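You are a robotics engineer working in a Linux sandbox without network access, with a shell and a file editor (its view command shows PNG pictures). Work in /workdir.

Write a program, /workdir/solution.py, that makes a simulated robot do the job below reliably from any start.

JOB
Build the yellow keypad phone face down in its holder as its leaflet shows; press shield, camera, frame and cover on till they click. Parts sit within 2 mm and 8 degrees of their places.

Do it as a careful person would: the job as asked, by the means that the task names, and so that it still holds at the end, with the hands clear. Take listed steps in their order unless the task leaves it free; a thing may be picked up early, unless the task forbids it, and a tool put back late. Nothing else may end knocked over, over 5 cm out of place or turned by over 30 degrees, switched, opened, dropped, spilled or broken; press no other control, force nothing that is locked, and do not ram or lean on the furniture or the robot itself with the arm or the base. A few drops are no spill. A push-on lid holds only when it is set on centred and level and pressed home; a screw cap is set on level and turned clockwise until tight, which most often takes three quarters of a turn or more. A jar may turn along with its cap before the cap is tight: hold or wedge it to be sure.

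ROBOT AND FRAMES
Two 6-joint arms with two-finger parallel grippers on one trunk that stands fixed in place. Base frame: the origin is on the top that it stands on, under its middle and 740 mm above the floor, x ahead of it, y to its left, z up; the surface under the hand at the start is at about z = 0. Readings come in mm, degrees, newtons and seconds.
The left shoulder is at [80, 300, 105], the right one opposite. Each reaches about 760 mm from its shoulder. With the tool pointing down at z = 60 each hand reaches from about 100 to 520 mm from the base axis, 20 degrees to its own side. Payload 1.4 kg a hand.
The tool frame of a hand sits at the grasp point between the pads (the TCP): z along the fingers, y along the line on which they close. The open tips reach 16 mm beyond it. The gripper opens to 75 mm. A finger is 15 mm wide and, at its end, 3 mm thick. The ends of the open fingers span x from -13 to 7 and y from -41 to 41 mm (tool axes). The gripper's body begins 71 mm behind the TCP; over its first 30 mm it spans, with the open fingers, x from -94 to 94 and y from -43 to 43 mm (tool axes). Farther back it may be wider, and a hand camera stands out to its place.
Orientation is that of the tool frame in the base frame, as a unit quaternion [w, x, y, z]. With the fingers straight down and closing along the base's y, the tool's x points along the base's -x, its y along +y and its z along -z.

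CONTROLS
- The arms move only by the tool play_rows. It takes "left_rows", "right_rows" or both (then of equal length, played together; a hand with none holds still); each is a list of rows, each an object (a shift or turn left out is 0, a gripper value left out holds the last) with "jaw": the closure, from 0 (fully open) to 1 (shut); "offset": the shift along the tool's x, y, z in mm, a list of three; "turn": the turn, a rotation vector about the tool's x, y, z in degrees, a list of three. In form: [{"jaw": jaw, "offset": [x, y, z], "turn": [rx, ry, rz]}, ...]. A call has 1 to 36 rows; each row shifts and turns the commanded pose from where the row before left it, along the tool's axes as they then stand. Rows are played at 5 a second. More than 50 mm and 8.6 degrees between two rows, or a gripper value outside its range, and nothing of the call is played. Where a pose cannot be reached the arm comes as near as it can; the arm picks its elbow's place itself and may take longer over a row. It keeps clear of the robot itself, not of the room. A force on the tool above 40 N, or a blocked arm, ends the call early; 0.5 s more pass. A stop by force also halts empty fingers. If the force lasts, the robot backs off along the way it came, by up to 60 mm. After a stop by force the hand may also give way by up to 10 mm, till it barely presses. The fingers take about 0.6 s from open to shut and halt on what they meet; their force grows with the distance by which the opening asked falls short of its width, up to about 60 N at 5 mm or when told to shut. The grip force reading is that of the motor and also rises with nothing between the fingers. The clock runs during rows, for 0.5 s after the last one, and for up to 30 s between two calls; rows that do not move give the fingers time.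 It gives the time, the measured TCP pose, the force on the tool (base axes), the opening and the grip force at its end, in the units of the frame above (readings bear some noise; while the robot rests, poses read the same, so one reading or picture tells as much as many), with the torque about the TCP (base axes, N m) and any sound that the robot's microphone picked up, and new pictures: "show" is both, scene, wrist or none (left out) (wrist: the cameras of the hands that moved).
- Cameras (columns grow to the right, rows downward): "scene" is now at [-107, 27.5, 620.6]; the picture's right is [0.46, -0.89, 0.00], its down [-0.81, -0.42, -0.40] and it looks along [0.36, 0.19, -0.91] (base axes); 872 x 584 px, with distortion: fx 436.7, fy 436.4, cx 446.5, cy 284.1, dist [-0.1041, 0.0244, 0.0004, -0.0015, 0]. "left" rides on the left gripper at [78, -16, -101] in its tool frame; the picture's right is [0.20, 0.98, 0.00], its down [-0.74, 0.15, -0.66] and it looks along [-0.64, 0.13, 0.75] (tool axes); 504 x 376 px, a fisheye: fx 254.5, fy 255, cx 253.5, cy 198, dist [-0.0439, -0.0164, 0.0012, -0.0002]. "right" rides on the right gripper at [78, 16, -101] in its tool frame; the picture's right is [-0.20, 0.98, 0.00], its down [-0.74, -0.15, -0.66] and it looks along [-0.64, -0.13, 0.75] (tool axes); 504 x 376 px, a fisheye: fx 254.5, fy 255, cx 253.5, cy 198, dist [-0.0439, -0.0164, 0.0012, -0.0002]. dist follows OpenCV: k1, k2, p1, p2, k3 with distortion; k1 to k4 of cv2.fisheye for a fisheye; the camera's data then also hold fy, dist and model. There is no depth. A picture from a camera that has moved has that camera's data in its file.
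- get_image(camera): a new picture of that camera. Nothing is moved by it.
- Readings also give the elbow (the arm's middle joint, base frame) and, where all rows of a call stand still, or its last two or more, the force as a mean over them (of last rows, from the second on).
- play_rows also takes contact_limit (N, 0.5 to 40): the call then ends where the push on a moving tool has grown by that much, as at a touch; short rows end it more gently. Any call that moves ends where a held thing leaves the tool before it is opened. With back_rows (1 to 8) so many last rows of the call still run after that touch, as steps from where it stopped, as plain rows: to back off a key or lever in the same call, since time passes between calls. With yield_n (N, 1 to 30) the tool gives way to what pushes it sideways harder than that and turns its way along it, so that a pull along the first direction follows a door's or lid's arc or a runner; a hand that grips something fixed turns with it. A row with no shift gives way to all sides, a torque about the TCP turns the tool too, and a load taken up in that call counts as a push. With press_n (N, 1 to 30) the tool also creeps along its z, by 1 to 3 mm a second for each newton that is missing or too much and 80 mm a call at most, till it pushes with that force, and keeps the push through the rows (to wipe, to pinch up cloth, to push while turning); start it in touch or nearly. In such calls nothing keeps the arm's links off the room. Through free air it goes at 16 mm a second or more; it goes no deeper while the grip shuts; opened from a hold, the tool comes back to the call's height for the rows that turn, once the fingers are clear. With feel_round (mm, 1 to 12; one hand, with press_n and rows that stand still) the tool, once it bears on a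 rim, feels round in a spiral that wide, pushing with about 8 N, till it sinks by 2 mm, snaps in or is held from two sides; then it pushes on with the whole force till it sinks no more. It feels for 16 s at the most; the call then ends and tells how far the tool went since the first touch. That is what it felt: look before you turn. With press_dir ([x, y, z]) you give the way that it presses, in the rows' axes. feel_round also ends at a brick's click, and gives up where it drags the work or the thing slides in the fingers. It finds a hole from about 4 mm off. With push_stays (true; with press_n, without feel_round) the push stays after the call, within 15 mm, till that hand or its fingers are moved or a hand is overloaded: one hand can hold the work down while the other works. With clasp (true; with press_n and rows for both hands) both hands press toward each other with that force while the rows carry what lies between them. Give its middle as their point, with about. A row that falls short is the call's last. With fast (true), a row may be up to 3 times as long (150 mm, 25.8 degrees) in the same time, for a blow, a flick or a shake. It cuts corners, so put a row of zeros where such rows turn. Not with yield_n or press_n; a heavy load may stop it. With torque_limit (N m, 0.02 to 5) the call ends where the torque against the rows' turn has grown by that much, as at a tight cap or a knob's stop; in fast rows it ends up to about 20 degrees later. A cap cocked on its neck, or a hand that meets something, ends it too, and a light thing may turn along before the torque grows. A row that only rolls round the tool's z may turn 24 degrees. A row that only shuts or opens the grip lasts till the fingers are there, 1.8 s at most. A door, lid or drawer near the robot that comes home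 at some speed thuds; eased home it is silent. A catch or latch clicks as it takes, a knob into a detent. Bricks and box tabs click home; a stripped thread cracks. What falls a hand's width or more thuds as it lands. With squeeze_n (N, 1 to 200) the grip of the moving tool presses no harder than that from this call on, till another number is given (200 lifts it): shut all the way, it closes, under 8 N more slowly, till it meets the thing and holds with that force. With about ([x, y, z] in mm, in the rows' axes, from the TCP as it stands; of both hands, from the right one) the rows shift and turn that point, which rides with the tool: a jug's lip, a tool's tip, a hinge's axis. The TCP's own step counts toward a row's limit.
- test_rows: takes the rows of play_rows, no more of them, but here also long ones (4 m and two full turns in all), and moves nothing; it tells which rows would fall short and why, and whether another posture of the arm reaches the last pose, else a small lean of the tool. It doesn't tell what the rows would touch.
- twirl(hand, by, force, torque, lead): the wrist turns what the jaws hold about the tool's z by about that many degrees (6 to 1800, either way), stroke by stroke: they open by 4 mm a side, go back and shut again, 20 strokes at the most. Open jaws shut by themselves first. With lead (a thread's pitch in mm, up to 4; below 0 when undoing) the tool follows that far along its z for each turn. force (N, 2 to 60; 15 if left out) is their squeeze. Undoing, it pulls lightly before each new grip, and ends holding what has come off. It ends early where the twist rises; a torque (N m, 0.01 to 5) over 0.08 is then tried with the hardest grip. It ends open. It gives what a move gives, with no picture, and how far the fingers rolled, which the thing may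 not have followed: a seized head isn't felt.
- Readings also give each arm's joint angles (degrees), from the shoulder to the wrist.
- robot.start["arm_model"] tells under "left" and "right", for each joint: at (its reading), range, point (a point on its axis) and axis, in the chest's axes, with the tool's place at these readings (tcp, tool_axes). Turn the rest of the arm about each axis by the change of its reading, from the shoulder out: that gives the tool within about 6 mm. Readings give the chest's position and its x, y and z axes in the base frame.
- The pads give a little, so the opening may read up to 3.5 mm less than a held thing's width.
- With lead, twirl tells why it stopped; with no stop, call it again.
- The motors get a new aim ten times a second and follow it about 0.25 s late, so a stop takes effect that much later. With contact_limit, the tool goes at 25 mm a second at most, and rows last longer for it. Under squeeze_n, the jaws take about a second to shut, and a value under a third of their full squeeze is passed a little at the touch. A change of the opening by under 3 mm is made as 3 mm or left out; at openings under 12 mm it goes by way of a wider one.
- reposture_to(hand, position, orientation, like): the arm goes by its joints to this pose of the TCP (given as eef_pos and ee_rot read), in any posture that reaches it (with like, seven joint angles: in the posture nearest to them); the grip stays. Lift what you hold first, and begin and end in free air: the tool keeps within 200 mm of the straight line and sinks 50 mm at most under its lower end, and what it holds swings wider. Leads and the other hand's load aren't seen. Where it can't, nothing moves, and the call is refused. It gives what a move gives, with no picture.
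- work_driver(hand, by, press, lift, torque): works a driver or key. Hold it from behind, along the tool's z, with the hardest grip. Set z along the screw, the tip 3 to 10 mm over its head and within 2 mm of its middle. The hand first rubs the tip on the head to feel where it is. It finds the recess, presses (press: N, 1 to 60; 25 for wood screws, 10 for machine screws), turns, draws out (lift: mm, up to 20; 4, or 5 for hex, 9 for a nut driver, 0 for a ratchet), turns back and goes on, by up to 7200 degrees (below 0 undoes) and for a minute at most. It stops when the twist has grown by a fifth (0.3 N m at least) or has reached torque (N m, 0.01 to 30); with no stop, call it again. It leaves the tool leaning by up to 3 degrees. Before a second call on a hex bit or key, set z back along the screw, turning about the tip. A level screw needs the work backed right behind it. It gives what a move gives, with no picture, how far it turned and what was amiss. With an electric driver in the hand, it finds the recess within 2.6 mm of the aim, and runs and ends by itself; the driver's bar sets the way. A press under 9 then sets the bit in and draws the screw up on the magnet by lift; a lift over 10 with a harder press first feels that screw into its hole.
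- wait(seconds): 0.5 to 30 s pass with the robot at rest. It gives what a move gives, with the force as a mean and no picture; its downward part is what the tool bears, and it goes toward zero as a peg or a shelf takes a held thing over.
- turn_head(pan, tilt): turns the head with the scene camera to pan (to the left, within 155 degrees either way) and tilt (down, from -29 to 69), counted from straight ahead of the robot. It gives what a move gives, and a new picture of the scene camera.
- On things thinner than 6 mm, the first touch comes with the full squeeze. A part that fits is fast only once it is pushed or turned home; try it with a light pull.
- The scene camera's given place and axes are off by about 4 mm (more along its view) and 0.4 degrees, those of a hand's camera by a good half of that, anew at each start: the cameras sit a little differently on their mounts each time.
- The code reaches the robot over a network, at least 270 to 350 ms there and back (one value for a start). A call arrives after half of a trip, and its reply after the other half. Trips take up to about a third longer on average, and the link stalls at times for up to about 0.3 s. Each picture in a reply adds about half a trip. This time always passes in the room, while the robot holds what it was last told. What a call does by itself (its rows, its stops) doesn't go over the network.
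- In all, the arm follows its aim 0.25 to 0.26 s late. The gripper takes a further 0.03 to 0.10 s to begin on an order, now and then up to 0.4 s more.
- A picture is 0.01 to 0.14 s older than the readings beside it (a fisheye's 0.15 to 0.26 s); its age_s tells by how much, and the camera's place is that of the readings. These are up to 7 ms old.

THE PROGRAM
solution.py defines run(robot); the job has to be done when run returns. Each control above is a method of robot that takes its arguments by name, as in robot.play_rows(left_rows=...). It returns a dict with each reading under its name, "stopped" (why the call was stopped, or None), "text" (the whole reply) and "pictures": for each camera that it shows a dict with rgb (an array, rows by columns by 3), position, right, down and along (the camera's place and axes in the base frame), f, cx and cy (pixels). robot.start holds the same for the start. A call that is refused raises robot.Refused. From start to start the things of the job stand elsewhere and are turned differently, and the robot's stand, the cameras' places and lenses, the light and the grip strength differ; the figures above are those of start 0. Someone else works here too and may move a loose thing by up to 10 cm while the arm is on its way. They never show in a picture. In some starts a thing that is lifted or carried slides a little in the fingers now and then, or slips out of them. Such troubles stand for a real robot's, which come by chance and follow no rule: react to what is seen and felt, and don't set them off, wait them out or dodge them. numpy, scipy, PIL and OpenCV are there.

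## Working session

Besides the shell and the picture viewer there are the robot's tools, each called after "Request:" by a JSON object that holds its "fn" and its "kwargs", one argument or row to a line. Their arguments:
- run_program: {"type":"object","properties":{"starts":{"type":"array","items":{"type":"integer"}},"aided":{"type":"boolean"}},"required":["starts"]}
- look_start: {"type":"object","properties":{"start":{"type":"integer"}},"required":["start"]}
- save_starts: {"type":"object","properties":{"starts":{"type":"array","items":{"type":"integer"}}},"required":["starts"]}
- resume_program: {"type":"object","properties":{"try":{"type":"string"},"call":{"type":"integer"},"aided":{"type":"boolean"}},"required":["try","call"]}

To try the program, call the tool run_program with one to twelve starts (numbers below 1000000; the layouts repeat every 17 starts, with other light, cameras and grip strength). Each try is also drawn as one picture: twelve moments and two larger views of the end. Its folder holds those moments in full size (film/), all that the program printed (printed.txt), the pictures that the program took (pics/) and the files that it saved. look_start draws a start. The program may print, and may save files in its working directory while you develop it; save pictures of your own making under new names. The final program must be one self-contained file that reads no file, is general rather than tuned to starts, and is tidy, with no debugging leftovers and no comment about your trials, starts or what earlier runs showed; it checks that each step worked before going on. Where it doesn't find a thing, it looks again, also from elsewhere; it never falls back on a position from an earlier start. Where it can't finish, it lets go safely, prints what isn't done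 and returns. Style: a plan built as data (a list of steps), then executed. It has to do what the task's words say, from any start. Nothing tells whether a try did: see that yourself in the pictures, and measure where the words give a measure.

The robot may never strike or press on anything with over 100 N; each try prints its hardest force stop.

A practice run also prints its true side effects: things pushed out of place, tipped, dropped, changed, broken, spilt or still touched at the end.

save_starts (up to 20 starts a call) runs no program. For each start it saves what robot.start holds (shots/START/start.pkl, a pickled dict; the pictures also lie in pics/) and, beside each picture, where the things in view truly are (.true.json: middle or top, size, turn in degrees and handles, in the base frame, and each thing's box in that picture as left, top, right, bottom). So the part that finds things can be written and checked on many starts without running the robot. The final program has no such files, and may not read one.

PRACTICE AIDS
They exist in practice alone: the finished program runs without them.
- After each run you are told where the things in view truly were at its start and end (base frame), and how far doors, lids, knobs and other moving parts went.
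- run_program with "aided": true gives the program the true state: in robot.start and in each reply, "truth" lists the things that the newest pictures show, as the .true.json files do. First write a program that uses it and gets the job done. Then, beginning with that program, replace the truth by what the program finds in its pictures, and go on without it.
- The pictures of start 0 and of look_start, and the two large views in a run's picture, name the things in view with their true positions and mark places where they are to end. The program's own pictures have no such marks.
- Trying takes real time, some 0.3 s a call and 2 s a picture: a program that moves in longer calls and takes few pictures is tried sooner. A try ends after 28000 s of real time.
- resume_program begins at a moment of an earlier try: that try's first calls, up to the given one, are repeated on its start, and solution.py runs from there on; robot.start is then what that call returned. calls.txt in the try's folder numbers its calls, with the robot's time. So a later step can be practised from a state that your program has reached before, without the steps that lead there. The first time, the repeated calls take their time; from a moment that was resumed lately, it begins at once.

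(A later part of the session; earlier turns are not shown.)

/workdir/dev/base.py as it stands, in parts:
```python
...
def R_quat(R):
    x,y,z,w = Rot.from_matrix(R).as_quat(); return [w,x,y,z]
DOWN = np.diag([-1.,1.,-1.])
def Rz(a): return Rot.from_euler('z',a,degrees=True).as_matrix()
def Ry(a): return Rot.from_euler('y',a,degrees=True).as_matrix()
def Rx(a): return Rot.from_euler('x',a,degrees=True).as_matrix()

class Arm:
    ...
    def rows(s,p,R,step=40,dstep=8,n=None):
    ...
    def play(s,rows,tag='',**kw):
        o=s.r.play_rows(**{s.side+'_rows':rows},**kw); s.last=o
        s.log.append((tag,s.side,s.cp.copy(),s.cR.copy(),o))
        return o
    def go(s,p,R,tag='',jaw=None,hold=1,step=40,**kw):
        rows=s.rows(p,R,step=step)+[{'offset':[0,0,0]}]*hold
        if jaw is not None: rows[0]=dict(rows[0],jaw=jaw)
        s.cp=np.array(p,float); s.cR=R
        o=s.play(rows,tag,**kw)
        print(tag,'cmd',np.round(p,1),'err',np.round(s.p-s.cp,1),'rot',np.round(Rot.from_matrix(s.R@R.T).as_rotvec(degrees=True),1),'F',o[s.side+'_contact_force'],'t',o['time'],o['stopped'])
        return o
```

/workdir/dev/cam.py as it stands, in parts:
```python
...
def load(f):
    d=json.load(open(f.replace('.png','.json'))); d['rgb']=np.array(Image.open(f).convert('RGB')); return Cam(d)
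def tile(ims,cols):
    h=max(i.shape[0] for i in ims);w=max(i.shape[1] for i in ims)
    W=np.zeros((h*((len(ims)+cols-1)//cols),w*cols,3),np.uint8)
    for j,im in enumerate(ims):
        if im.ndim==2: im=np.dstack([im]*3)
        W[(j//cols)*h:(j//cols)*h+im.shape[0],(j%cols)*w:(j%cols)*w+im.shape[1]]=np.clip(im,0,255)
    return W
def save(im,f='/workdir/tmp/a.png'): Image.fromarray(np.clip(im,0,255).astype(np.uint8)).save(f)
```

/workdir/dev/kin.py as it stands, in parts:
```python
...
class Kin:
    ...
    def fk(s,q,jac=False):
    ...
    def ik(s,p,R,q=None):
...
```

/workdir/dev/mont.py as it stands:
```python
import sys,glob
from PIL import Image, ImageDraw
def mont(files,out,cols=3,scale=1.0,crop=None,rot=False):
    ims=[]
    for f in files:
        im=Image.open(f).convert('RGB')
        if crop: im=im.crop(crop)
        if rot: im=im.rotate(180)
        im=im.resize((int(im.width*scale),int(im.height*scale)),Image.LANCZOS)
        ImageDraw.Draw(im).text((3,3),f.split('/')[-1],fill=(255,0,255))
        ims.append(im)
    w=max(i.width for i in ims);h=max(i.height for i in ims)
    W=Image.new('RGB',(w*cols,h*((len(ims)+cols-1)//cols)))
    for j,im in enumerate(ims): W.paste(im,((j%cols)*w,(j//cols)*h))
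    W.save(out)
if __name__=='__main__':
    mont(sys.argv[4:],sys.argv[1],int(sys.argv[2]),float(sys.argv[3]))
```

View /workdir/tmp/a.png

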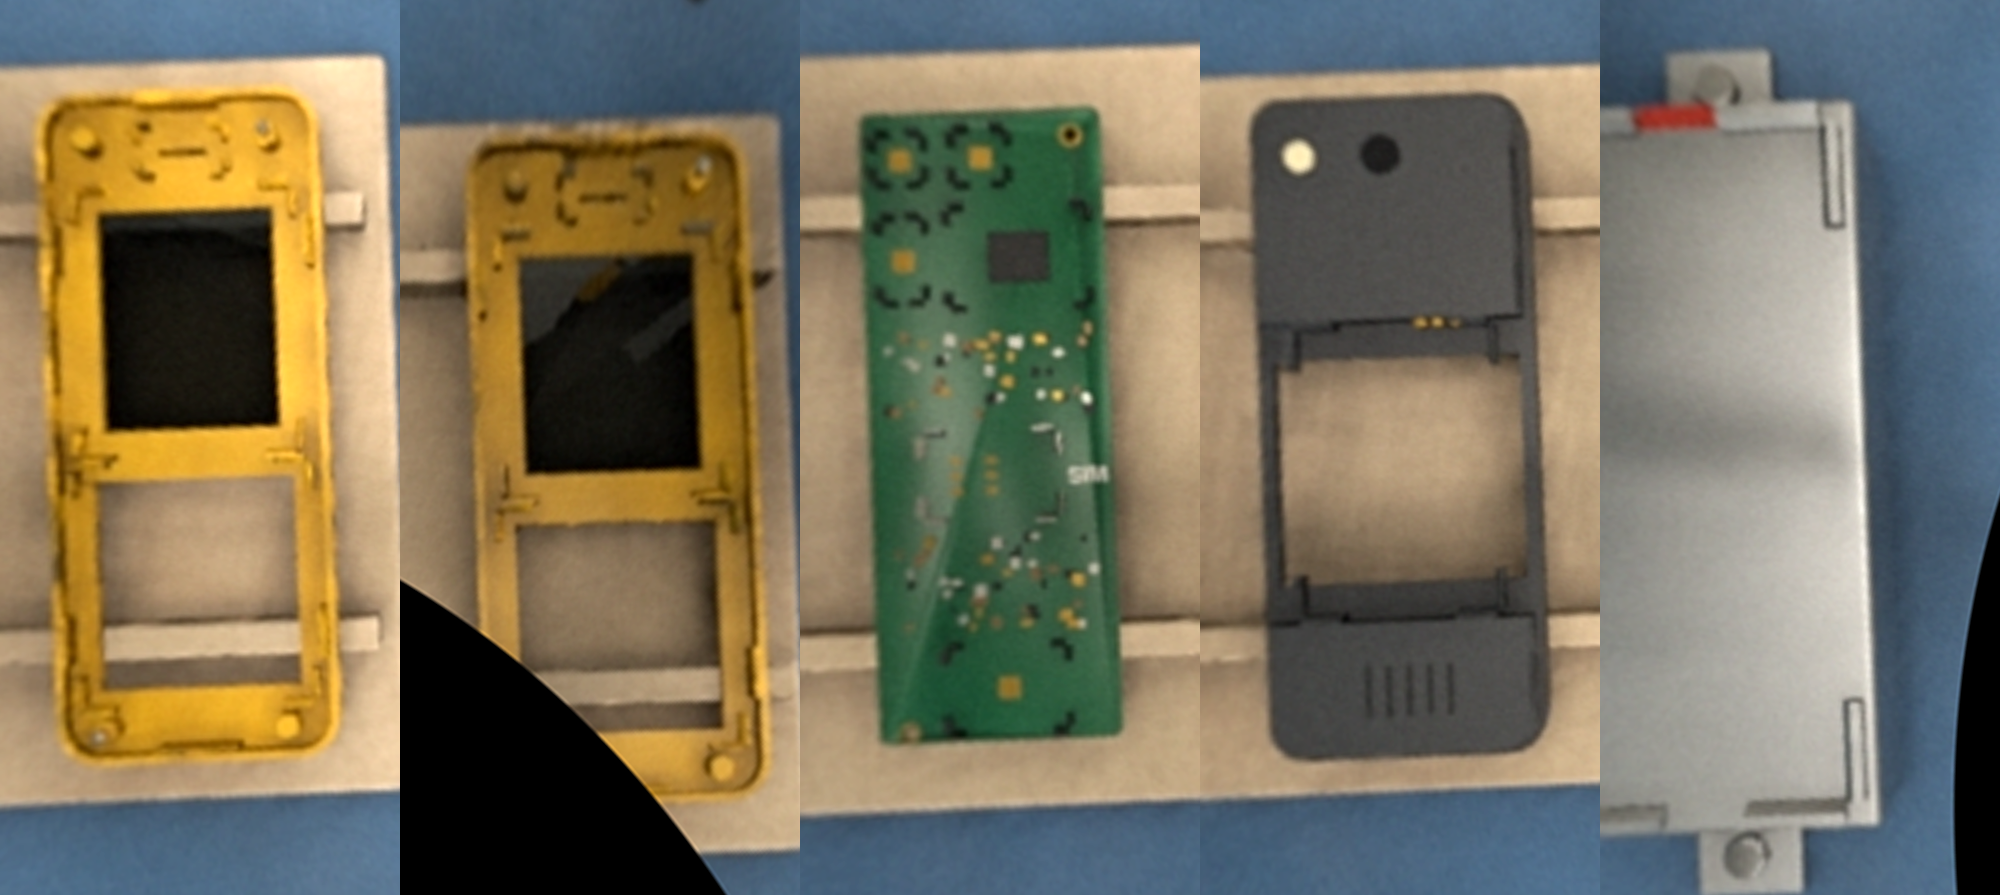

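View /workdir/tmp/b.png

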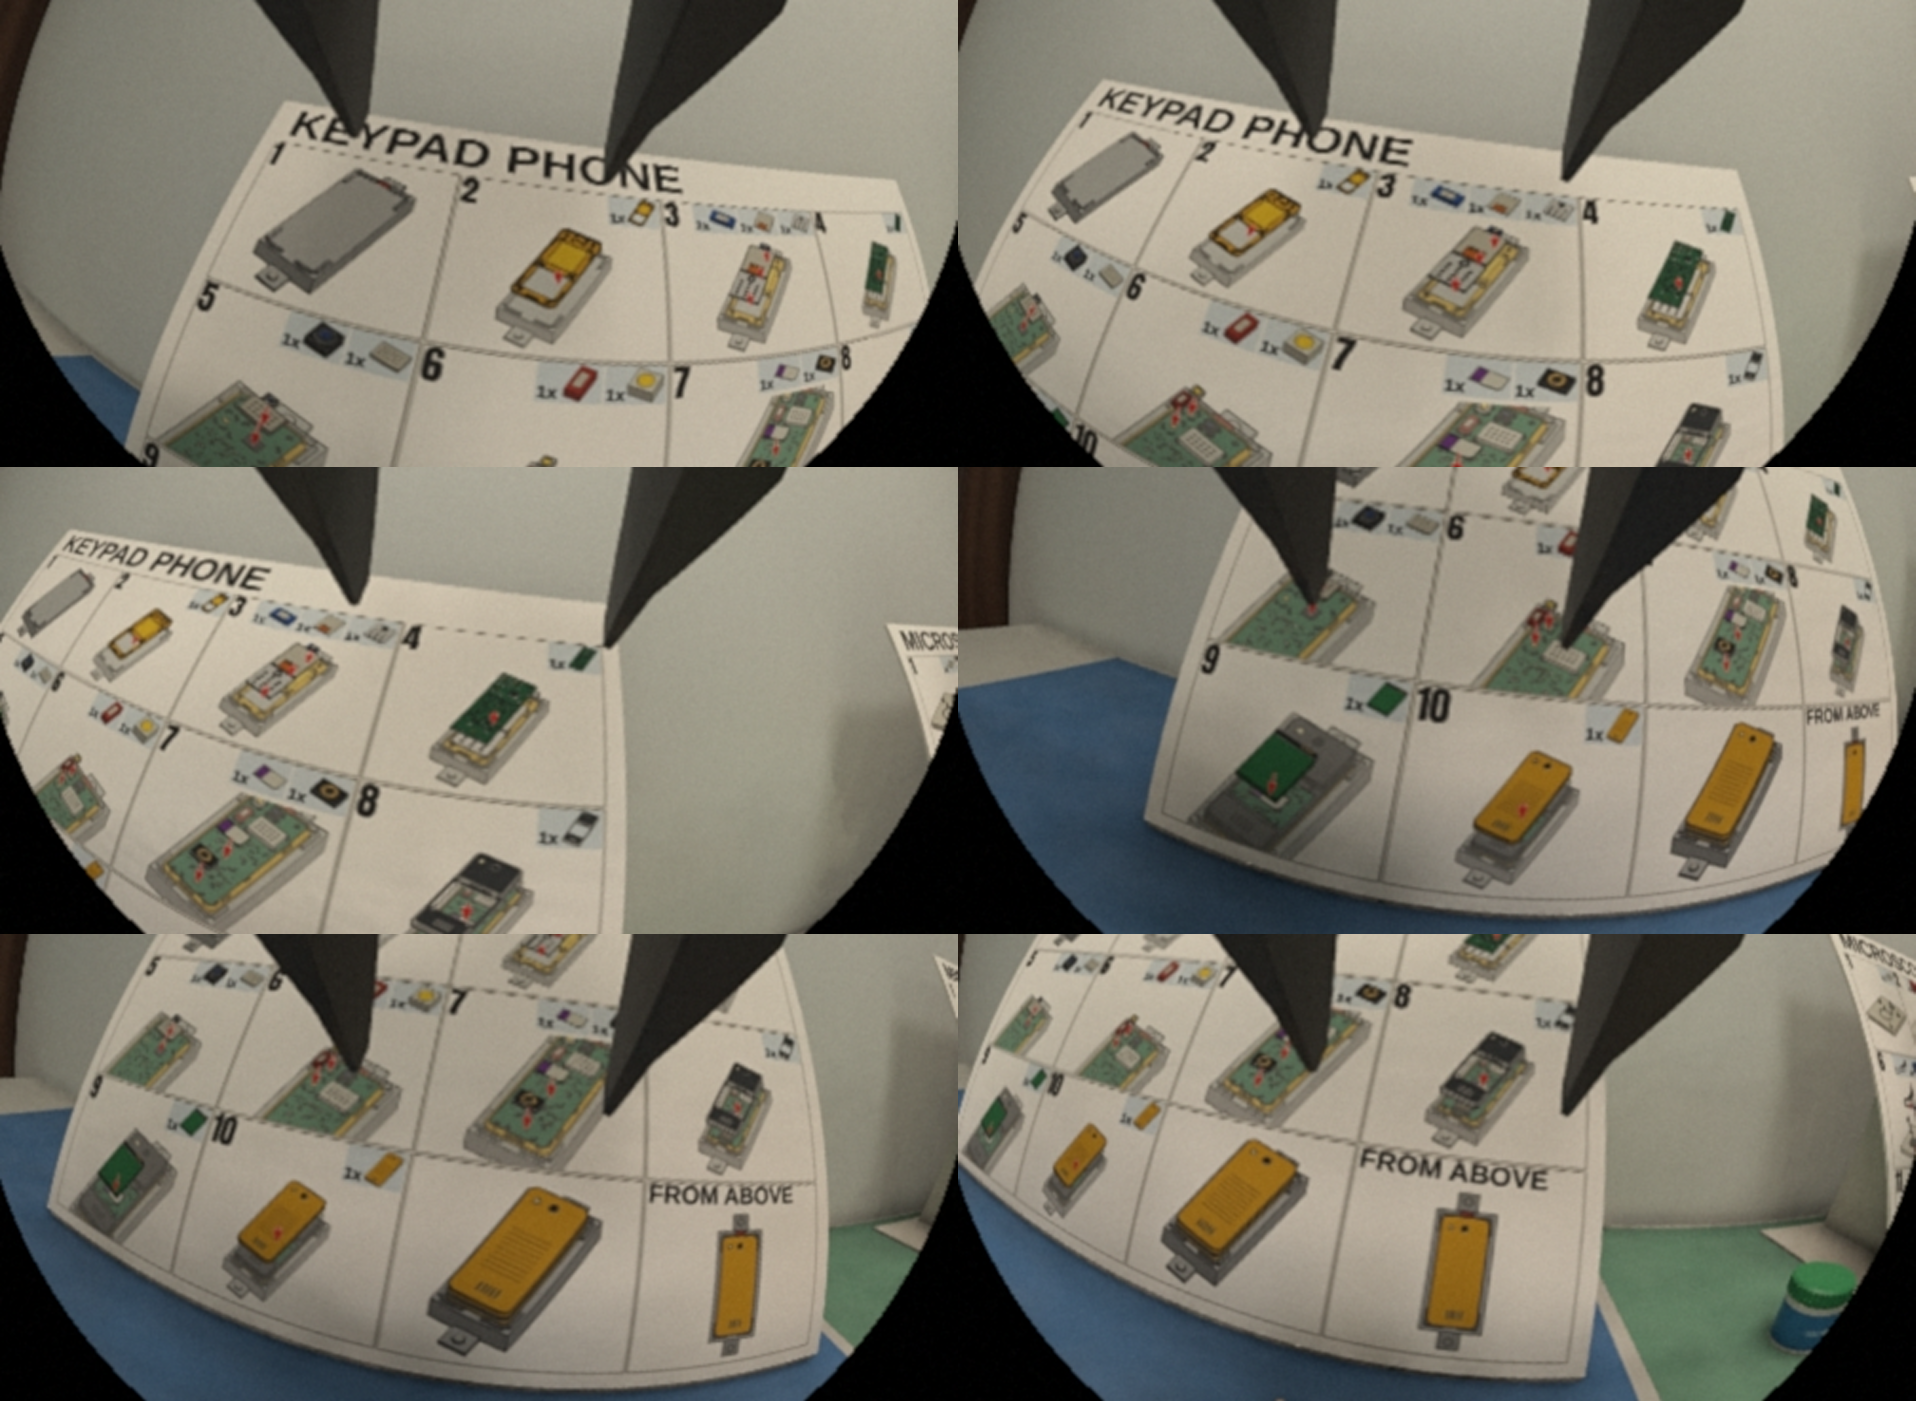

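```bash
cd /workdir
cat dev/base.py > solution.py; sed -n '4,$p' dev/kin.py >> solution.py; cat >> solution.py <<'E'

def view_pose(side,target,yaw,tilt,tipz,off=24):
    R=Rz(yaw)@Ry(-tilt)@DOWN
    cam=np.array([78,-16 if side=='left' else 16,-101.])
    camz=tipz+(R@(cam-[0,0,16]))[2]
    a=np.radians(41-off); d=R@np.array([-np.sin(a),0.03*(1 if side=='left' else -1),np.cos(a)])
    c=np.array(target)-d*(target[2]-camz)/d[2]
    return c-R@cam,R

def run(robot):
    log=[]; t0=time.time()
    T={t['name']:t for t in robot.start['truth']}
    A={s:Arm(robot,s,log) for s in('left','right')}
    K={s:Kin(robot.start,s) for s in A}
    def ok(s,p,R):
        q,e=K[s].ik(np.array(p,float),R); return e<0.1 and np.all(q>K[s].rng[:,0]+2) and np.all(q<K[s].rng[:,1]-2)
    def at(n,x,y):
        t=T[n]; return np.array(t['centre'])+Rz(t['yaw'])@[x,y,0]
    def shoot(s,name,c,views,tz=46):
        for yaw,tilt in views:
            p,R=view_pose(s,c,yaw,tilt,tz)
            if p[0]>505 or not ok(s,p,R): print('skip',name,yaw,tilt); continue
            A[s].go(p,R,name,show='wrist',hold=2)
    L,Rr=A['left'],A['right']
    c=at('front shell',86*3,0)*0+at('front shell',-258,0); c[2]=20
    shoot('left','cover',c,[(0,0),(80,0),(80,20),(-60,0)])
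    c=at('front shell',-172,0)
    shoot('left','frame',c,[(-80,0),(-80,20),(0,0),(0,20),(85,20),(85,0)])
    for n in ('circuit board','front shell'):
        shoot('left',n,at(n,0,40),[(85,0),(85,25),(40,25),(0,25),(0,40),(-45,25),(-90,25)])
        shoot('left',n,at(n,0,-40),[(-90,0),(-90,25),(-45,25),(0,25),(0,40),(45,25),(85,25)])
    shoot('left','holder',np.array([390,150,25.]),[(60,0),(60,25),(0,25),(0,40),(-90,25)],56)
    shoot('left','holder',np.array([310,150,25.]),[(-90,0),(-90,25),(-40,25),(0,25),(0,40),(60,25)],56)
    shoot('left','disp',at('display module',0,0),[(0,0),(70,20),(-70,20)],40)
    L.go([220,150,70],DOWN,'mid')
    for j in (0,0.2,0.4,0.6,0.8,1.0,0):
        L.go([220,150,70],DOWN,'lfing',jaw=j,hold=4,show='wrist')
    L.go([300,300,120],DOWN,'park')
    Rr.go([330,-150,140],DOWN,'mid')
    shoot('right','shield',at('shield can',0,0),[(0,0),(0,25),(70,25)],40)
    for n in ('ringer speaker','square camera','blue earpiece'):
        shoot('right',n,at(n,0,0),[(90,0),(90,30),(45,30),(0,30),(-50,30)],42)
    shoot('right','key',at('rubber keypad',0,0),[(0,25),(70,25),(130,25)],42)
    shoot('right','bat',at('green battery',0,0),[(90,25),(45,25),(0,25)],42)
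    Rr.go([200,-130,80],DOWN,'mid')
    for j in (0,0.2,0.4,0.6,0.8,1.0,0):
        Rr.go([200,-130,80],DOWN,'rfing',jaw=j,hold=4,show='wrist')
    # the right fingers seen by the left camera
    for roll in (0,90):
        Rr.go([280,-100,150],Rx(80)@Rz(roll)@DOWN,'show',jaw=0.7)
        L.go([280,110,130],Rz(90)@Ry(15)@DOWN,'see')
        for y in (-10,10):
            Rr.go([280,y,150],Rx(80)@Rz(roll)@DOWN,'show',jaw=0.7)
            o=robot.get_image(camera='left'); log.append(('seefing','left',L.cp,L.cR,dict(Rr.last,pictures=o['pictures'])))
        Rr.go([280,-100,150],Rx(80)@Rz(roll)@DOWN,'show',jaw=0.7)
    print('real',time.time()-t0)
    pickle.dump(log,open('log.pkl','wb'))
E
```

```text
(no output)
```

Request:
{"fn": "run_program", "kwargs": {
  "starts": [13],
  "aided": true
}}

```text
start 13: the program ran to its end; ended at 209 s after 106 calls; force stops 0; side effects: none; picture: runs/005_start13/film.png
truly, at the start (base frame, mm): front shell middle [295.0, 268.0, 18.0], turned -86.0 degrees; rubber keypad middle [204.0, 52.0, 16.0], turned -86.0 degrees; display module middle [466.0, 289.0, 2.0], turned 165.0 degrees; blue earpiece middle [188.0, -27.0, 15.0], turned -86.0 degrees; circuit board middle [289.0, 353.0, 15.0], turned -86.0 degrees; torch lamp middle [290.0, 19.0, 8.0], turned -111.0 degrees; vibration motor middle [337.0, -17.0, 16.0], turned -86.0 degrees; ringer speaker middle [377.0, -14.0, 15.0], turned -86.0 degrees; sim card middle [415.0, -11.0, 13.0], turned -86.0 degrees; green battery middle [372.0, 63.0, 16.0], turned -86.0 degrees; shield can middle [406.0, -118.0, 2.0], turned 31.0 degrees; square camera middle [262.0, -22.0, 15.0], turned -86.0 degrees; inner frame middle [284.0, 439.0, 18.0], turned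 -86.0 degrees; battery cover middle [278.0, 525.0, 17.0], turned -86.0 degrees; screen bracket middle [425.0, -264.0, 9.0], turned -90.0 degrees; dimmer knob middle [365.0, -242.0, 9.0], turned -90.0 degrees
truly, at the end (base frame, mm): front shell middle [295.0, 268.0, 18.0], turned -86.0 degrees; rubber keypad middle [204.0, 52.0, 16.0], turned -86.0 degrees; display module middle [466.0, 289.0, 2.0], turned 165.0 degrees; blue earpiece middle [188.0, -27.0, 15.0], turned -86.0 degrees; circuit board middle [289.0, 353.0, 15.0], turned -86.0 degrees; torch lamp middle [290.0, 19.0, 8.0], turned -111.0 degrees; vibration motor middle [337.0, -17.0, 16.0], turned -86.0 degrees; ringer speaker middle [377.0, -14.0, 15.0], turned -86.0 degrees; sim card middle [415.0, -11.0, 13.0], turned -86.0 degrees; green battery middle [372.0, 63.0, 16.0], turned -86.0 degrees; shield can middle [406.0, -118.0, 2.0], turned 31.0 degrees; square camera middle [262.0, -22.0, 15.0], turned -86.0 degrees; inner frame middle [284.0, 439.0, 18.0], turned -86.0 degrees; battery cover middle [278.0, 525.0, 17.0], turned -86.0 degrees; zoom lens middle [330.0, -172.0, 48.0], turned -90.0 degrees; clamp nut middle [315.0, -105.0, 12.0], turned -90.0 degrees
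0.4] t 159.3 None
key cmd [223.5  70.6  56.5] err [ 75.5 -87.    7.7] rot [-19.3   6.6  12. ] F [0.2, 0.5, 0.0] t 161.2 None
key cmd [197.7  78.2  56.5] err [ 95.2 -93.2   7.4] rot [-20.6  -2.2 -36.7] F [-2.9, -4.5, -1.7] t 162.6 None
bat cmd [384.   87.2  56.5] err [  63.2 -201.1   32.1] rot [-20.3  -1.8 -35.9] F [-3.6, -1.4, -1.6] t 165.2 None
bat cmd [397.6  71.6  56.5] err [  52.3 -206.8   31.3] rot [-21.6  -1.1 -36. ] F [0.3, 0.4, -0.7] t 167.8 None
bat cmd [396.2  51.   56.5] err [  41.2 -200.    44.7] rot [-20.5  -1.5 -36.4] F [-1.3, -2.4, -1.8] t 170.3 None
mid cmd [ 200 -130   80] err [130.3 -25.5  39.3] rot [-25.3 -16.1 -33.6] F [2.5, 1.0, -0.5] t 172.1 None
rfing cmd [ 200 -130   80] err [130.2 -25.6  39.3] rot [-25.3 -16.1 -33.6] F [2.8, 1.3, 0.4] t 173.9 None
rfing cmd [ 200 -130   80] err [128.8 -26.1  39.5] rot [-25.5 -15.8 -33.5] F [0.9, 1.3, 0.2] t 175.9 None
rfing cmd [ 200 -130   80] err [128.2 -26.4  38.7] rot [-25.5 -15.6 -33.5] F [1.0, 1.6, 0.3] t 178.1 None
rfing cmd [ 200 -130   80] err [127.2 -26.5  38.6] rot [-25.6 -15.6 -33.4] F [1.4, 1.7, 0.3] t 180.2 None
rfing cmd [ 200 -130   80] err [127.  -26.4  38.5] rot [-25.5 -15.4 -33.5] F [1.2, 1.2, -0.5] t 182.4 None
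rfing cmd [ 200 -130   80] err [126.8 -26.2  38.5] rot [-25.5 -15.5 -33.5] F [1.5, 1.4, 0.4] t 184.6 None
rfing cmd [ 200 -130   80] err [126.7 -26.1  38.5] rot [-25.5 -15.5 -33.5] F [1.4, 0.4, 0.9] t 186.9 None
show cmd [ 280 -100  150] err [120.  -38.8  53.5] rot [-25.4 -15.9 -33.6] F [1.9, -0.8, -0.1] t 190.3 None
see cmd [280 110 130] err [-133.9  121.4  -23. ] rot [  -1.   -22.3 -120. ] F [1.5, -1.4, 0.6] t 193.5 None
show cmd [280 -10 150] err [166.5 -64.7  20.5] rot [-25.4 -15.4 -33.2] F [-1.7, -0.5, -1.3] t 195.1 None
show cmd [280  10 150] err [179.1 -69.3  13.2] rot [-25.4 -15.3 -33.1] F [-1.7, -1.3, 0.1] t 196.8 None
show cmd [ 280 -100  150] err [122.7 -38.2  53.3] rot [-25.1 -16.1 -34.1] F [2.1, 0.3, 0.3] t 198.8 None
show cmd [ 280 -100  150] err [119.5 -40.   52. ] rot [-25.2 -15.  -33.5] F [3.6, -0.7, 1.9] t 202.3 None
see cmd [280 110 130] err [-134.2  121.5  -22.9] rot [  -0.9  -22.4 -119.7] F [0.0, -1.1, 0.4] t 203.5 None
show cmd [280 -10 150] err [166.2 -67.9  20.1] rot [-25.8 -15.3 -33.1] F [-1.7, -2.4, -1.5] t 205.2 None
show cmd [280  10 150] err [177.6 -72.   13.1] rot [-25.8 -15.3 -33.3] F [-0.6, -0.4, 0.5] t 206.8 None
show cmd [ 280 -100  150] err [119.5 -38.2  57.9] rot [-24.8 -16.  -34.1] F [1.0, 1.3, 0.7] t 208.8 None
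real 249.7659296989441
```

```bash
cd /workdir/dev; python3 - <<'E'
from kin import *
log=pickle.load(open('../runs/005_start13/log.pkl','rb'))
prev={'left':0,'right':0}
for i,(tag,side,cp,cR,o) in enumerate(log):
    e=np.array(o[side+'_eef_pos'])-cp
    if np.linalg.norm(e-prev[side])>22: print(i,tag,side,np.round(cp),np.round(e),o[side+'_joint angles'],o['stopped'],[l for l in o['text'].split('\n') if not l.startswith(('left_','right_','chest','head','time'))][:3])
    prev[side]=e
E
```

```text
24 front shell left [326. 305.  62.] [-60.  57.  -2.] [-23.2, -35.1, 0.0, 147.6, 34.3, 76.7, -19.2] None ["left hand out of reach, approached as far as the arm can: row 1 (row 1: the arm would meet the robot's body; short by 27.0 mm and 6.0 degrees)", "left joints allow a turn about the tool's z of: [100.0, 0.0]"]
26 front shell left [344. 294.  61.] [-79.  50.  -4.] [-23.1, -28.8, 0.0, 143.5, 44.8, 63.0, -64.5] None ["left joints allow a turn about the tool's z of: [50.0, -210.0]"]
27 front shell left [357. 283.  61.] [-102.   46.   -6.] [-20.3, -21.8, 0.0, 138.4, 60.4, 61.8, -106.6] None ["left joints allow a turn about the tool's z of: [10.0, -240.0]"]
31 front shell left [267. 232.  62.] [-61.  81. -13.] [-8.9, -40.0, 0.0, 147.4, 63.4, 71.9, -95.7] None ["left hand out of reach, approached as far as the arm can: row 3 (row 3: the arm would meet the robot's body; short by 7.0 mm and 2.0 degrees)", "left joints allow a turn about the tool's z of: [0.0, -60.0]"]
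38 holder left [397. 184.  72.] [-180.  160.  -25.] [-37.6, -48.1, 0.0, 154.7, 47.1, 58.4, -46.1] None ["left hand out of reach, approached as far as the arm can: row 1 (row 1: the arm would meet the robot's body; short by 38.0 mm and 7.0 degrees)", "left joints allow a turn about the tool's z of: [70.0, 0.0]"]
40 holder left [410. 162.  71.] [-200.  159.  -26.] [-32.6, -34.9, 0.0, 148.7, 65.1, 54.3, -110.4] None ["left joints allow a turn about the tool's z of: [0.0, -60.0]"]
42 holder left [402. 130.  71.] [-191.  190.  -27.] [-36.3, -30.4, 0.0, 147.8, 67.2, 51.7, -117.6] None ['left hand out of reach, approached as far as the arm can: row 1 (row 1: joint 6 at its end (1 is at the shoulder); short by 3.0 mm and 6.0 degrees)', "left joints allow a turn about the tool's z of: [0.0, -60.0]"]
43 holder left [321. 117.  72.] [-113.  203.  -25.] [-34.4, -34.3, 0.0, 148.2, 67.2, 53.4, -115.2] None ["left hand out of reach, approached as far as the arm can: row 1 (row 1: the arm would meet the robot's body; short by 13.0 mm and 4.0 degrees)", "left joints allow a turn about the tool's z of: [0.0, -60.0]"]
49 disp left [497. 300.  56.] [-195. -170.   25.] [44.8, -3.9, 0.0, 119.8, 47.6, 94.7, -54.7] None ["left joints allow a turn about the tool's z of: [60.0, -190.0]"]
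50 disp left [461. 308.  55.] [-144. -146.   25.] [28.4, -17.9, 0.0, 134.6, 27.0, 89.9, -1.5] None ["left joints allow a turn about the tool's z of: [120.0, -120.0]"]
51 disp left [482. 277.  55.] [-196. -130.   19.] [31.7, -10.2, 0.0, 125.7, 56.8, 73.2, -117.4] None ['left hand out of reach, approached as far as the arm can: row 16 (row 16: joint 6 at its end (1 is at the shoulder); short by 1.0 mm and 6.0 degrees)', "left joints allow a turn about the tool's z of: [0.0, -250.0]"]
52 mid left [220. 150.  70.] [-12. 106. -22.] [19.2, -42.7, 0.0, 149.5, 59.8, 77.7, -95.2] None ["left hand out of reach, approached as far as the arm can: row 5 (row 5: the arm would meet the robot's body; short by 5.0 mm and 1.0 degrees)", "left joints allow a turn about the tool's z of: [0.0, -60.0]"]
60 park left [300. 300. 120.] [  -6. -159.   21.] [38.2, -10.4, 0.0, 111.0, 63.3, 82.1, -76.7] None ["left joints allow a turn about the tool's z of: [40.0, -210.0]"]
69 square camera right [273.  12.  58.] [ 52. -25.  -5.] [51.2, 29.8, 0.0, 83.0, 60.1, 105.5, 24.4] None ['right hand out of reach, approached as far as the arm can: row 10 (row 10: the arm would meet the other arm; short by 2.0 mm and 3.0 degrees)', "right joints allow a turn about the tool's z of: [90.0, 0.0]"]
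74 blue earpiece right [199.   7.  58.] [113. -28.   2.] [51.6, 28.1, 0.0, 84.0, 61.8, 97.1, -5.1] None ['right hand out of reach, approached as far as the arm can: row 5 (row 5: the arm would meet the other arm; short by 4.0 mm and 8.0 degrees)', "right joints allow a turn about the tool's z of: [130.0, 0.0]"]
78 key right [228.  40.  57.] [ 84. -61.   3.] [51.6, 28.1, 0.0, 84.1, 61.8, 97.1, -5.1] None ['right hand out of reach, approached as far as the arm can: row 1 (row 1: the arm would meet the other arm; short by 26.0 mm and 2.0 degrees)', "right joints allow a turn about the tool's z of: [130.0, 0.0]"]
79 key right [224.  71.  57.] [ 75. -87.   8.] [51.6, 28.3, 0.0, 82.2, 66.4, 86.2, -30.1] None ['right hand out of reach, approached as far as the arm can: row 4 (row 4: the arm would meet the other arm; short by 2.0 mm and 3.0 degrees)', "right joints allow a turn about the tool's z of: [150.0, 0.0]"]
81 bat right [384.  87.  57.] [  63. -201.   32.] [29.9, 36.6, 0.0, 64.1, 70.1, 94.2, -25.8] None ["right joints allow a turn about the tool's z of: [150.0, -90.0]"]
84 mid right [ 200. -130.   80.] [130. -26.  39.] [35.6, 20.1, 0.0, 83.6, 87.3, 117.6, 72.7] None ['right hand out of reach, approached as far as the arm can: row 4 (row 4: joint 4 at its end (1 is at the shoulder); short by 39.0 mm and 4.0 degrees)', "right joints allow a turn about the tool's z of: [40.0, -200.0]"]
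93 see left [280. 110. 130.] [-134.  121.  -23.] [26.3, -27.0, 0.0, 129.6, 77.7, 80.3, -6.2] None ["left hand out of reach, approached as far as the arm can: row 12 (row 12: the arm would meet the robot's body; short by 11.0 mm and 5.0 degrees)", "left joints allow a turn about the tool's z of: [60.0, -50.0]"]
94 show right [280. -10. 150.] [166. -65.  20.] [16.5, 2.4, 0.0, 116.1, 3.7, 62.7, 49.5] None ["right joints allow a turn about the tool's z of: [60.0, -170.0]"]
98 show right [ 280. -100.  150.] [123. -38.  53.] [6.8, -11.6, 0.0, 121.2, 14.6, 55.1, 43.7] None ["right joints allow a turn about the tool's z of: [70.0, -170.0]"]
101 show right [280. -10. 150.] [166. -68.  20.] [26.1, -2.6, 0.0, 117.1, 5.8, 71.1, -35.2] None ["right joints allow a turn about the tool's z of: [150.0, -80.0]"]
105 show right [ 280. -100.  150.] [120. -38.  58.] [18.6, -18.9, 0.0, 122.2, 17.1, 65.1, -38.8] None ["right joints allow a turn about the tool's z of: [160.0, -80.0]"]
```

```bash
cd /workdir/dev; python3 - <<'E'
from cam import *
for side in('left','right'):
    r=[]
    for i in range(17):
        g=cv2.cvtColor(load(f'../shots/{i}/pics/000_{side}.png').rgb,cv2.COLOR_RGB2GRAY).astype(np.float32)[150:330,120:400]
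        def gm(s): 
            b=cv2.GaussianBlur(g,(0,0),s); return np.percentile(np.hypot(cv2.Sobel(b,-1,1,0),cv2.Sobel(b,-1,0,1)),99)
        r.append('%d:%.2f/%d'%(i,gm(0.5)/gm(2),g.mean()))
    print(side,' '.join(r))
E
cd ..; cat dev/base.py > solution.py; sed -n '4,$p' dev/kin.py >> solution.py; cat >> solution.py <<'E'

def view_pose(side,target,yaw,tilt,tipz,off=24):
    R=Rz(yaw)@Ry(-tilt)@DOWN
    cam=np.array([78,-16 if side=='left' else 16,-101.])
    camz=tipz+(R@(cam-[0,0,16]))[2]
    a=np.radians(41-off); d=R@np.array([-np.sin(a),0.03*(1 if side=='left' else -1),np.cos(a)])
    c=np.array(target)-d*(target[2]-camz)/d[2]
    return c-R@cam,R

def run(robot):
    log=[]; t0=time.time(); rng=np.random.default_rng(0)
    T={t['name']:t for t in robot.start['truth']}
    A={s:Arm(robot,s,log) for s in('left','right')}
    K={s:Kin(robot.start,s) for s in A}
    def ok(s,p,R):
        q,e=K[s].ik(np.array(p,float),R); return e<0.1 and np.all(q>K[s].rng[:,0]+2) and np.all(q<K[s].rng[:,1]-2)
    def at(n,x,y):
        t=T[n]; return np.array(t['centre'])+Rz(t['yaw'])@[x,y,0]
    first=[2]
    def go(s,p,R,name,**kw):
        a=A[s]
        if not ok(s,p,R): print('skip ik',name); return
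        t=robot.test_rows(**{s+'_rows':a.rows(p,R)})
        bad='short' in t['text'] and 'row ' in t['text'] and 'no row' not in t['text'].lower()
        if first[0]>0 or bad: print('TEST',{k:v for k,v in t.items() if k!='pictures'}); first[0]-=1
        if bad: return
        o=a.go(p,R,name,**kw)
        if 'out of reach' in o['text'] or o['stopped']: a.cp,a.cR=a.p,a.R; print('RESYNC')
    def shoot(s,name,c,views,tz=44):
        for yaw,tilt in views:
            p,R=view_pose(s,c,yaw,tilt,tz)
            if p[0]>505: continue
            go(s,p,R,name,show='wrist',hold=2)
    L,Rr=A['left'],A['right']
    go('right',[330,-200,110],DOWN,'mid')
    for n in ('ringer speaker','square camera','blue earpiece'):
        shoot('right',n,at(n,0,0),[(100,0),(100,30),(60,30),(20,30),(-30,30)],40)
    shoot('right','key',at('rubber keypad',0,0),[(0,25),(70,25),(130,25)],42)
    shoot('right','bat',at('green battery',0,0),[(90,25),(45,25),(0,25),(-60,20)],42)
    shoot('right','shield',at('shield can',0,0),[(0,20),(45,25),(100,25)],42)
    shoot('right','disp',at('display module',0,0),[(110,25),(45,25),(0,10)],42)
    shoot('right','holder',np.array([400,-30,25.]),[(110,10),(90,25),(45,25),(0,25),(0,40),(-50,20)],54)
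    shoot('right','holder',np.array([310,-30,25.]),[(-60,0),(-50,25),(0,25),(0,40),(45,25),(100,25)],54)
    go('right',[220,-60,70],DOWN,'mid')
    for j in (0,0.2,0.4,0.6,0.8,1.0,0):
        Rr.go([220,-60,70],DOWN,'rfing',jaw=j,hold=4,show='wrist')
    # dither test, with pictures of the holder
    k=K['right']; base=np.array([385,-30,62.]); go('right',base,DOWN,'mid')
    for amp,n in ((0,1),(1.2,6),(1.6,10)):
        for rep in range(8):
            p=base+rng.normal(size=3)*3; q,_=k.ik(p,DOWN); rows=[]
            for i in range(n+1):
                pp,RR=k.fk(q+amp*(1-0.75*i/max(n-1,1))*(-1)**i*(i<n)*np.array([0.5,1,-0.9,0.7,0.8,0.8]))
                rows+=Rr.rows(pp,RR); Rr.cp,Rr.cR=pp,RR
            Rr.play(rows,'dith%d'%n,show='wrist')
    o=robot.reposture_to(hand='right',position=[300,-100,120],orientation=R_quat(DOWN)); Rr.last=o; Rr.cp=np.array([300,-100,120.]);Rr.cR=DOWN
    print(o['text'][:300],o['right_eef_pos'])
    go('left',[300,150,90],DOWN,'mid')
    go('left',[220,80,70],DOWN,'mid')
    for j in (0,0.2,0.4,0.6,0.8,1.0,0):
        L.go([220,80,70],DOWN,'lfing',jaw=j,hold=4,show='wrist')
    # the right fingers seen by the left camera
    go('left',[300,110,110],Rz(60)@DOWN,'see')
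    go('left',[300,90,110],Rz(-60)@DOWN,'see')
    for roll in (0,90):
        go('right',[300,-100,120],Rx(70)@Rz(roll)@DOWN,'show',jaw=0.7)
        go('left',[330,70,110],Rz(-20)@Rx(-25)@DOWN,'see')
        for y in (-20,10,40):
            go('right',[265,y,110],Rx(70)@Rz(roll)@DOWN,'show',jaw=0.7)
            o=robot.get_image(camera='left'); log.append(('seefing','left',L.cp,L.cR,dict(Rr.last,pictures=o['pictures'])))
        go('right',[280,-100,120],Rx(70)@Rz(roll)@DOWN,'show',jaw=0.7)
    print('real',time.time()-t0)
    pickle.dump(log,open('log.pkl','wb'))
E
```

```text
left 0:2.09/78 1:1.81/70 2:1.66/88 3:1.86/67 4:1.93/93 5:1.64/71 6:1.79/69 7:1.55/69 8:1.72/77 9:1.69/71 10:1.74/67 11:1.69/49 12:1.97/68 13:2.07/93 14:1.78/69 15:1.56/75 16:1.86/87
right 0:1.75/92 1:1.57/62 2:2.03/88 3:2.00/88 4:1.85/90 5:2.09/78 6:2.20/77 7:1.81/71 8:1.85/83 9:1.57/62 10:2.08/76 11:1.76/71 12:1.91/73 13:1.64/99 14:1.78/78 15:1.72/94 16:1.81/95
```

Request:
{"fn": "run_program", "kwargs": {
  "starts": [7],
  "aided": true
}}

```text
start 7: the program ran to its end; ended at 268 s after 157 calls; force stops 0; side effects: none; picture: runs/006_start7/film.png
truly, at the start (base frame, mm): front shell middle [302.0, 115.0, 18.0], turned -70.0 degrees; rubber keypad middle [275.0, -130.0, 16.0], turned -90.0 degrees; display module middle [180.0, -50.0, 2.0], turned 91.0 degrees; blue earpiece middle [253.0, -207.0, 15.0], turned -90.0 degrees; circuit board middle [273.0, 196.0, 15.0], turned -70.0 degrees; torch lamp middle [446.0, 8.0, 2.0], turned -40.0 degrees; vibration motor middle [403.0, -207.0, 16.0], turned -90.0 degrees; ringer speaker middle [443.0, -207.0, 15.0], turned -90.0 degrees; sim card middle [481.0, -207.0, 13.0], turned -90.0 degrees;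 green battery middle [443.0, -130.0, 16.0], turned -90.0 degrees; shield can middle [496.0, 28.0, 2.0], turned 4.0 degrees; square camera middle [328.0, -207.0, 15.0], turned -90.0 degrees; inner frame middle [244.0, 277.0, 18.0], turned -70.0 degrees; battery cover middle [215.0, 358.0, 17.0], turned -70.0 degrees; zoom lens middle [330.0, -372.0, 48.0], turned -90.0 degrees; clamp nut middle [315.0, -305.0, 12.0], turned -90.0 degrees
truly, at the end (base frame, mm): front shell middle [302.0, 115.0, 18.0], turned -70.0 degrees; rubber keypad middle [275.0, -130.0, 16.0], turned -90.0 degrees; display module middle [180.0, -50.0, 2.0], turned 91.0 degrees; blue earpiece middle [253.0, -207.0, 15.0], turned -90.0 degrees; circuit board middle [273.0, 196.0, 15.0], turned -70.0 degrees; torch lamp middle [446.0, 8.0, 2.0], turned -40.0 degrees; vibration motor middle [403.0, -207.0, 16.0], turned -90.0 degrees; ringer speaker middle [443.0, -207.0, 15.0], turned -90.0 degrees; green battery middle [443.0, -130.0, 16.0], turned -90.0 degrees; shield can middle [496.0, 28.0, 2.0], turned 4.0 degrees; square camera middle [328.0, -207.0, 15.0], turned -90.0 degrees; inner frame middle [244.0, 277.0, 18.0], turned -70.0 degrees; battery cover middle [215.0, 358.0, 17.0], turned -70.0 degrees; small parts rack middle [365.0, -165.0, 7.0], turned -90.0 degrees; housing rack middle [258.0, 237.0, 7.0], turned -70.0 degrees; adapter ring middle [240.0, -298.0, 12.0], turned -90.0 degrees
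0.003]
left_contact_force: [0.1, 0.1, -0.8]
left_wrist_torque: [-0.03, -0.02, 0.02]
left_width: 75.0
left_grasp_force: 0.1
left_joint angles: [0.6, 25.2, 0.0, 76.7, 79.1, 89.6, 0.6]
left_elbow: [192.9, 298.9, 344.1]
r [301.0, -97.6, 121.8]
mid cmd [300 150  90] err [ 2.8 -1.  -0.4] rot [-0.2  0.9 -0.3] F [1.9, -1.6, -0.1] t 210.8 None
mid cmd [220  80  70] err [ 0.3 -0.2 -0.3] rot [ 0.1  0.7 -0.3] F [3.2, -2.2, 1.2] t 213.0 None
lfing cmd [220  80  70] err [ 0.4  0.3 -0.1] rot [ 0.1  0.5 -0.2] F [0.7, -2.2, 0.0] t 214.9 None
lfing cmd [220  80  70] err [ 0.3  0.3 -0.1] rot [ 0.1  0.5 -0.3] F [1.8, -1.2, 0.7] t 217.1 None
lfing cmd [220  80  70] err [ 0.2  0.4 -0.1] rot [ 0.1  0.5 -0.3] F [0.7, -0.7, -0.1] t 219.2 None
lfing cmd [220  80  70] err [ 0.1  0.3 -0.1] rot [ 0.1  0.5 -0.1] F [1.1, -1.1, 0.9] t 221.5 None
lfing cmd [220  80  70] err [-0.1  0.4 -0.2] rot [ 0.1  0.5 -0.1] F [2.8, -0.3, -0.2] t 223.9 None
lfing cmd [220  80  70] err [-0.4 -0.1 -0.1] rot [ 0.1  0.5 -0.1] F [1.4, -0.6, 0.3] t 226.2 None
lfing cmd [220  80  70] err [-0.5 -0.1 -0.1] rot [ 0.1  0.5 -0.1] F [2.0, -1.3, 0.6] t 228.7 None
see cmd [300 110 110] err [-3.1 -1.5 -4.8] rot [ 0.4  0.5 -0.8] F [0.0, 0.0, -0.8] t 231.9 None
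see cmd [300  90 110] err [0.1 1.2 0.8] rot [-0.1 -0.1  0.9] F [-1.4, 1.8, -1.1] t 236.5 None
show cmd [ 300 -100  120] err [1.4 0.7 1.4] rot [-0.4 -1.2  0.1] F [-0.8, 0.1, 1.0] t 239.9 None
see cmd [330  70 110] err [ 0.9 -0.8  3.5] rot [-0.2 -0.9 -0.7] F [-0.5, -0.4, 1.1] t 242.7 None
show cmd [265 -20 110] err [-0.3  0.2  0.7] rot [0.2 0.1 0.3] F [1.7, 0.4, 0.2] t 245.0 None
show cmd [265  10 110] err [-4.6 -1.7 -0.6] rot [0.  0.2 0.3] F [-1.7, -1.3, 0.9] t 247.3 None
show cmd [265  40 110] err [-3.5 -2.7 -1.4] rot [0.  0.1 0.3] F [-1.8, -1.7, 0.0] t 249.6 None
show cmd [ 280 -100  120] err [-1.5 -0.2 -3.9] rot [-0.6  0.4 -0.3] F [-1.1, 1.0, -1.6] t 252.4 None
show cmd [ 300 -100  120] err [ 0.9 -0.3  1.8] rot [ 0.4  0.  -0.2] F [-1.8, 1.2, 0.1] t 256.3 None
see cmd [330  70 110] err [ 0.7 -0.4  2.7] rot [-0.  -0.7 -0.6] F [-0.1, 0.0, 0.1] t 258.1 None
show cmd [265 -20 110] err [0.3 0.4 5.9] rot [ 0.6 -0.7  0.5] F [0.8, 0.2, 1.8] t 260.2 None
show cmd [265  10 110] err [-4.4 -3.8 -4.3] rot [-0.4  0.6  0.5] F [-2.2, -2.8, -0.4] t 262.5 None
show cmd [265  40 110] err [-3.9 -3.8 -2.2] rot [-0.3  0.3  0.5] F [-1.5, -1.9, -0.1] t 264.8 None
show cmd [ 280 -100  120] err [-1.2 -0.3 -6.1] rot [-0.7  0.9 -0.2] F [0.4, 0.5, -1.7] t 267.8 None
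real 328.10572147369385
```

```bash
cd /workdir/dev; grep -A1 -E "TEST|RESYNC|skip" ../runs/006_start7/printed.txt | cut -c1-420 | head -24; python3 - <<'E'
from kin import *
from cam import *
np.set_printoptions(linewidth=200,suppress=True)
log=pickle.load(open('../runs/006_start7/log.pkl','rb'))
st=pickle.load(open('../shots/7/start.pkl','rb'))
K=Kin(st,'right')
for tag,side,cp,cR,o in log:
    if not tag.startswith('dith'): continue
    q=np.array(o[side+'_joint angles'])[[0,1,3,4,5,6]]
    qc,e=K.ik(cp,cR,q)
    print(tag,o['time'],np.round(q-qc,1),np.round(o[side+'_eef_pos']-cp,1))
ims=[list(o['pictures'].values())[0]['rgb'] for tag,side,cp,cR,o in log if tag=='seefing']
ims+=[list(o['pictures'].values())[0]['rgb'] for tag,side,cp,cR,o in log if tag=='rfing'][1:6:2]
save(cv2.resize(tile(ims,3),None,fx=1.2,fy=1.2,interpolation=cv2.INTER_CUBIC)*1.3)
print([o['right_width'] for tag,side,cp,cR,o in log if tag=='rfing'],[o['right_grasp_force'] for tag,side,cp,cR,o in log if tag=='rfing'])
E
```

```text
TEST {'stopped': None, 'text': 'every row is in reach', 'every row is in reach': '', 'truth': [{'name': 'front shell', 'centre': [302.0, 115.0, 18.0], 'size': [56.0, 134.0, 9.0], 'yaw': -70.0, 'tilt': 0, 'foot_top_z': [13.0, 22.0]}, {'name': 'rubber keypad', 'centre': [275.0, -130.0, 16.0], 'size': [45.0, 47.0, 5.0], 'yaw': -90.0, 'tilt': 0, 'foot_top_z': [13.0, 18.0]}, {'name': 'display module', 'centre': [180.0, -5
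mid cmd [ 330 -200  110] err [ 0.5  0.5 -0.9] rot [0.5 0.6 0.5] F [1.9, 1.3, 0.4] t 2.0 None
TEST {'stopped': None, 'text': 'every row is in reach', 'every row is in reach': '', 'truth': [{'name': 'front shell', 'centre': [302.0, 115.0, 18.0], 'size': [56.0, 134.0, 9.0], 'yaw': -70.0, 'tilt': 0, 'foot_top_z': [13.0, 22.0]}, {'name': 'rubber keypad', 'centre': [275.0, -130.0, 16.0], 'size': [45.0, 47.0, 5.0], 'yaw': -90.0, 'tilt': 0, 'foot_top_z': [13.0, 18.0]}, {'name': 'display module', 'centre': [180.0, -5
ringer speaker cmd [ 448.4 -170.9   56. ] err [-3.3 -2.9  1.6] rot [ 0.1  0.3 -0.8] F [-2.7, -1.4, -0.6] t 6.3 None
dith1 149.7 [ 0.1 -0.4  0.3 -0.2 -0.2  0.4] [-0.7  1.1  1.9]
dith1 151.1 [ 0.1 -0.2 -0.3  0.1 -0.2  0.3] [0.3 1.8 2.8]
dith1 152.6 [-0.1 -0.3  0.  -0.  -0.2  0.1] [-0.1  0.2  2. ]
dith1 154.1 [-0.1  1.6 -0.5  0.3 -0.2 -0. ] [-0.3 -0.3 -8.7]
dith1 155.5 [-0.3  1.2 -0.7  0.3 -0.1 -0.3] [ 1.4 -1.  -6.1]
dith1 157.1 [-0.   0.4  0.6 -0.3 -0.1  0.1] [-0.9 -0.3 -4.9]
dith1 158.7 [-0.  -0.6  0.5 -0.3 -0.2 -0. ] [0.1 0.2 2.3]
dith1 160.2 [ 0.3 -0.2  0.1 -0.3 -0.1  0.4] [-1.1  2.7  0.7]
dith6 162.7 [-0.   0.1 -0.3 -0.1  0.1 -0.2] [1.8 0.  0.1]
dith6 165.3 [-0.1  0.9 -0.  -0.2 -0.  -0.1] [ 0.2 -0.2 -6.8]
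dith6 167.8 [-0.1  0.5  0.  -0.1 -0.  -0.1] [ 0.3 -0.5 -3.7]
dith6 170.2 [-0.1  0.2 -0.3 -0.  -0.1 -0.2] [ 1.   0.4 -0.8]
dith6 172.7 [-0.1  0.8 -0.   0.1 -0.1 -0.1] [-0.1 -1.1 -6.1]
dith6 175.2 [-0.   0.2 -0.1 -0.1 -0.1 -0. ] [ 0.3  0.6 -0.5]
dith6 177.7 [-0.2 -0.1 -0.2 -0.1 -0.1  0. ] [1.  0.4 1.1]
dith6 180.3 [-0.1  0.6 -0.3  0.2 -0.1 -0.1] [ 0.2 -0.5 -3. ]
dith10 183.5 [-0.1  0.3 -0.1 -0.3 -0.1 -0.1] [ 1.2  0.3 -1.9]
dith10 186.8 [-0.1  0.7 -0.2 -0.1  0.1 -0.2] [ 0.8 -0.3 -4.1]
dith10 190.1 [-0.   0.6 -0.4  0.1  0.  -0.2] [ 0.6  0.2 -2.6]
dith10 193.4 [-0.1  0.2 -0.1 -0.  -0.1 -0.2] [ 0.4  0.1 -1.2]
dith10 196.7 [-0.1  0.7 -0.1  0.  -0.  -0.1] [ 0.5 -0.7 -4.2]
dith10 200.1 [-0.   0.3 -0.1 -0.  -0.1 -0.2] [-0.2  0.1 -1.9]
dith10 203.3 [-0.1  0.4 -0.3  0.2  0.1 -0.3] [ 0.2 -0.7 -1.9]
dith10 206.6 [-0.1  0.5 -0.4  0.1 -0.1 -0.1] [ 1.   0.  -2.2]
[75.0, 60.1, 45.0, 30.1, 14.9, 0.0, 74.7] [0.1, 0.1, 0.0, 0.1, 0.0, 40.7, 0.1]
```

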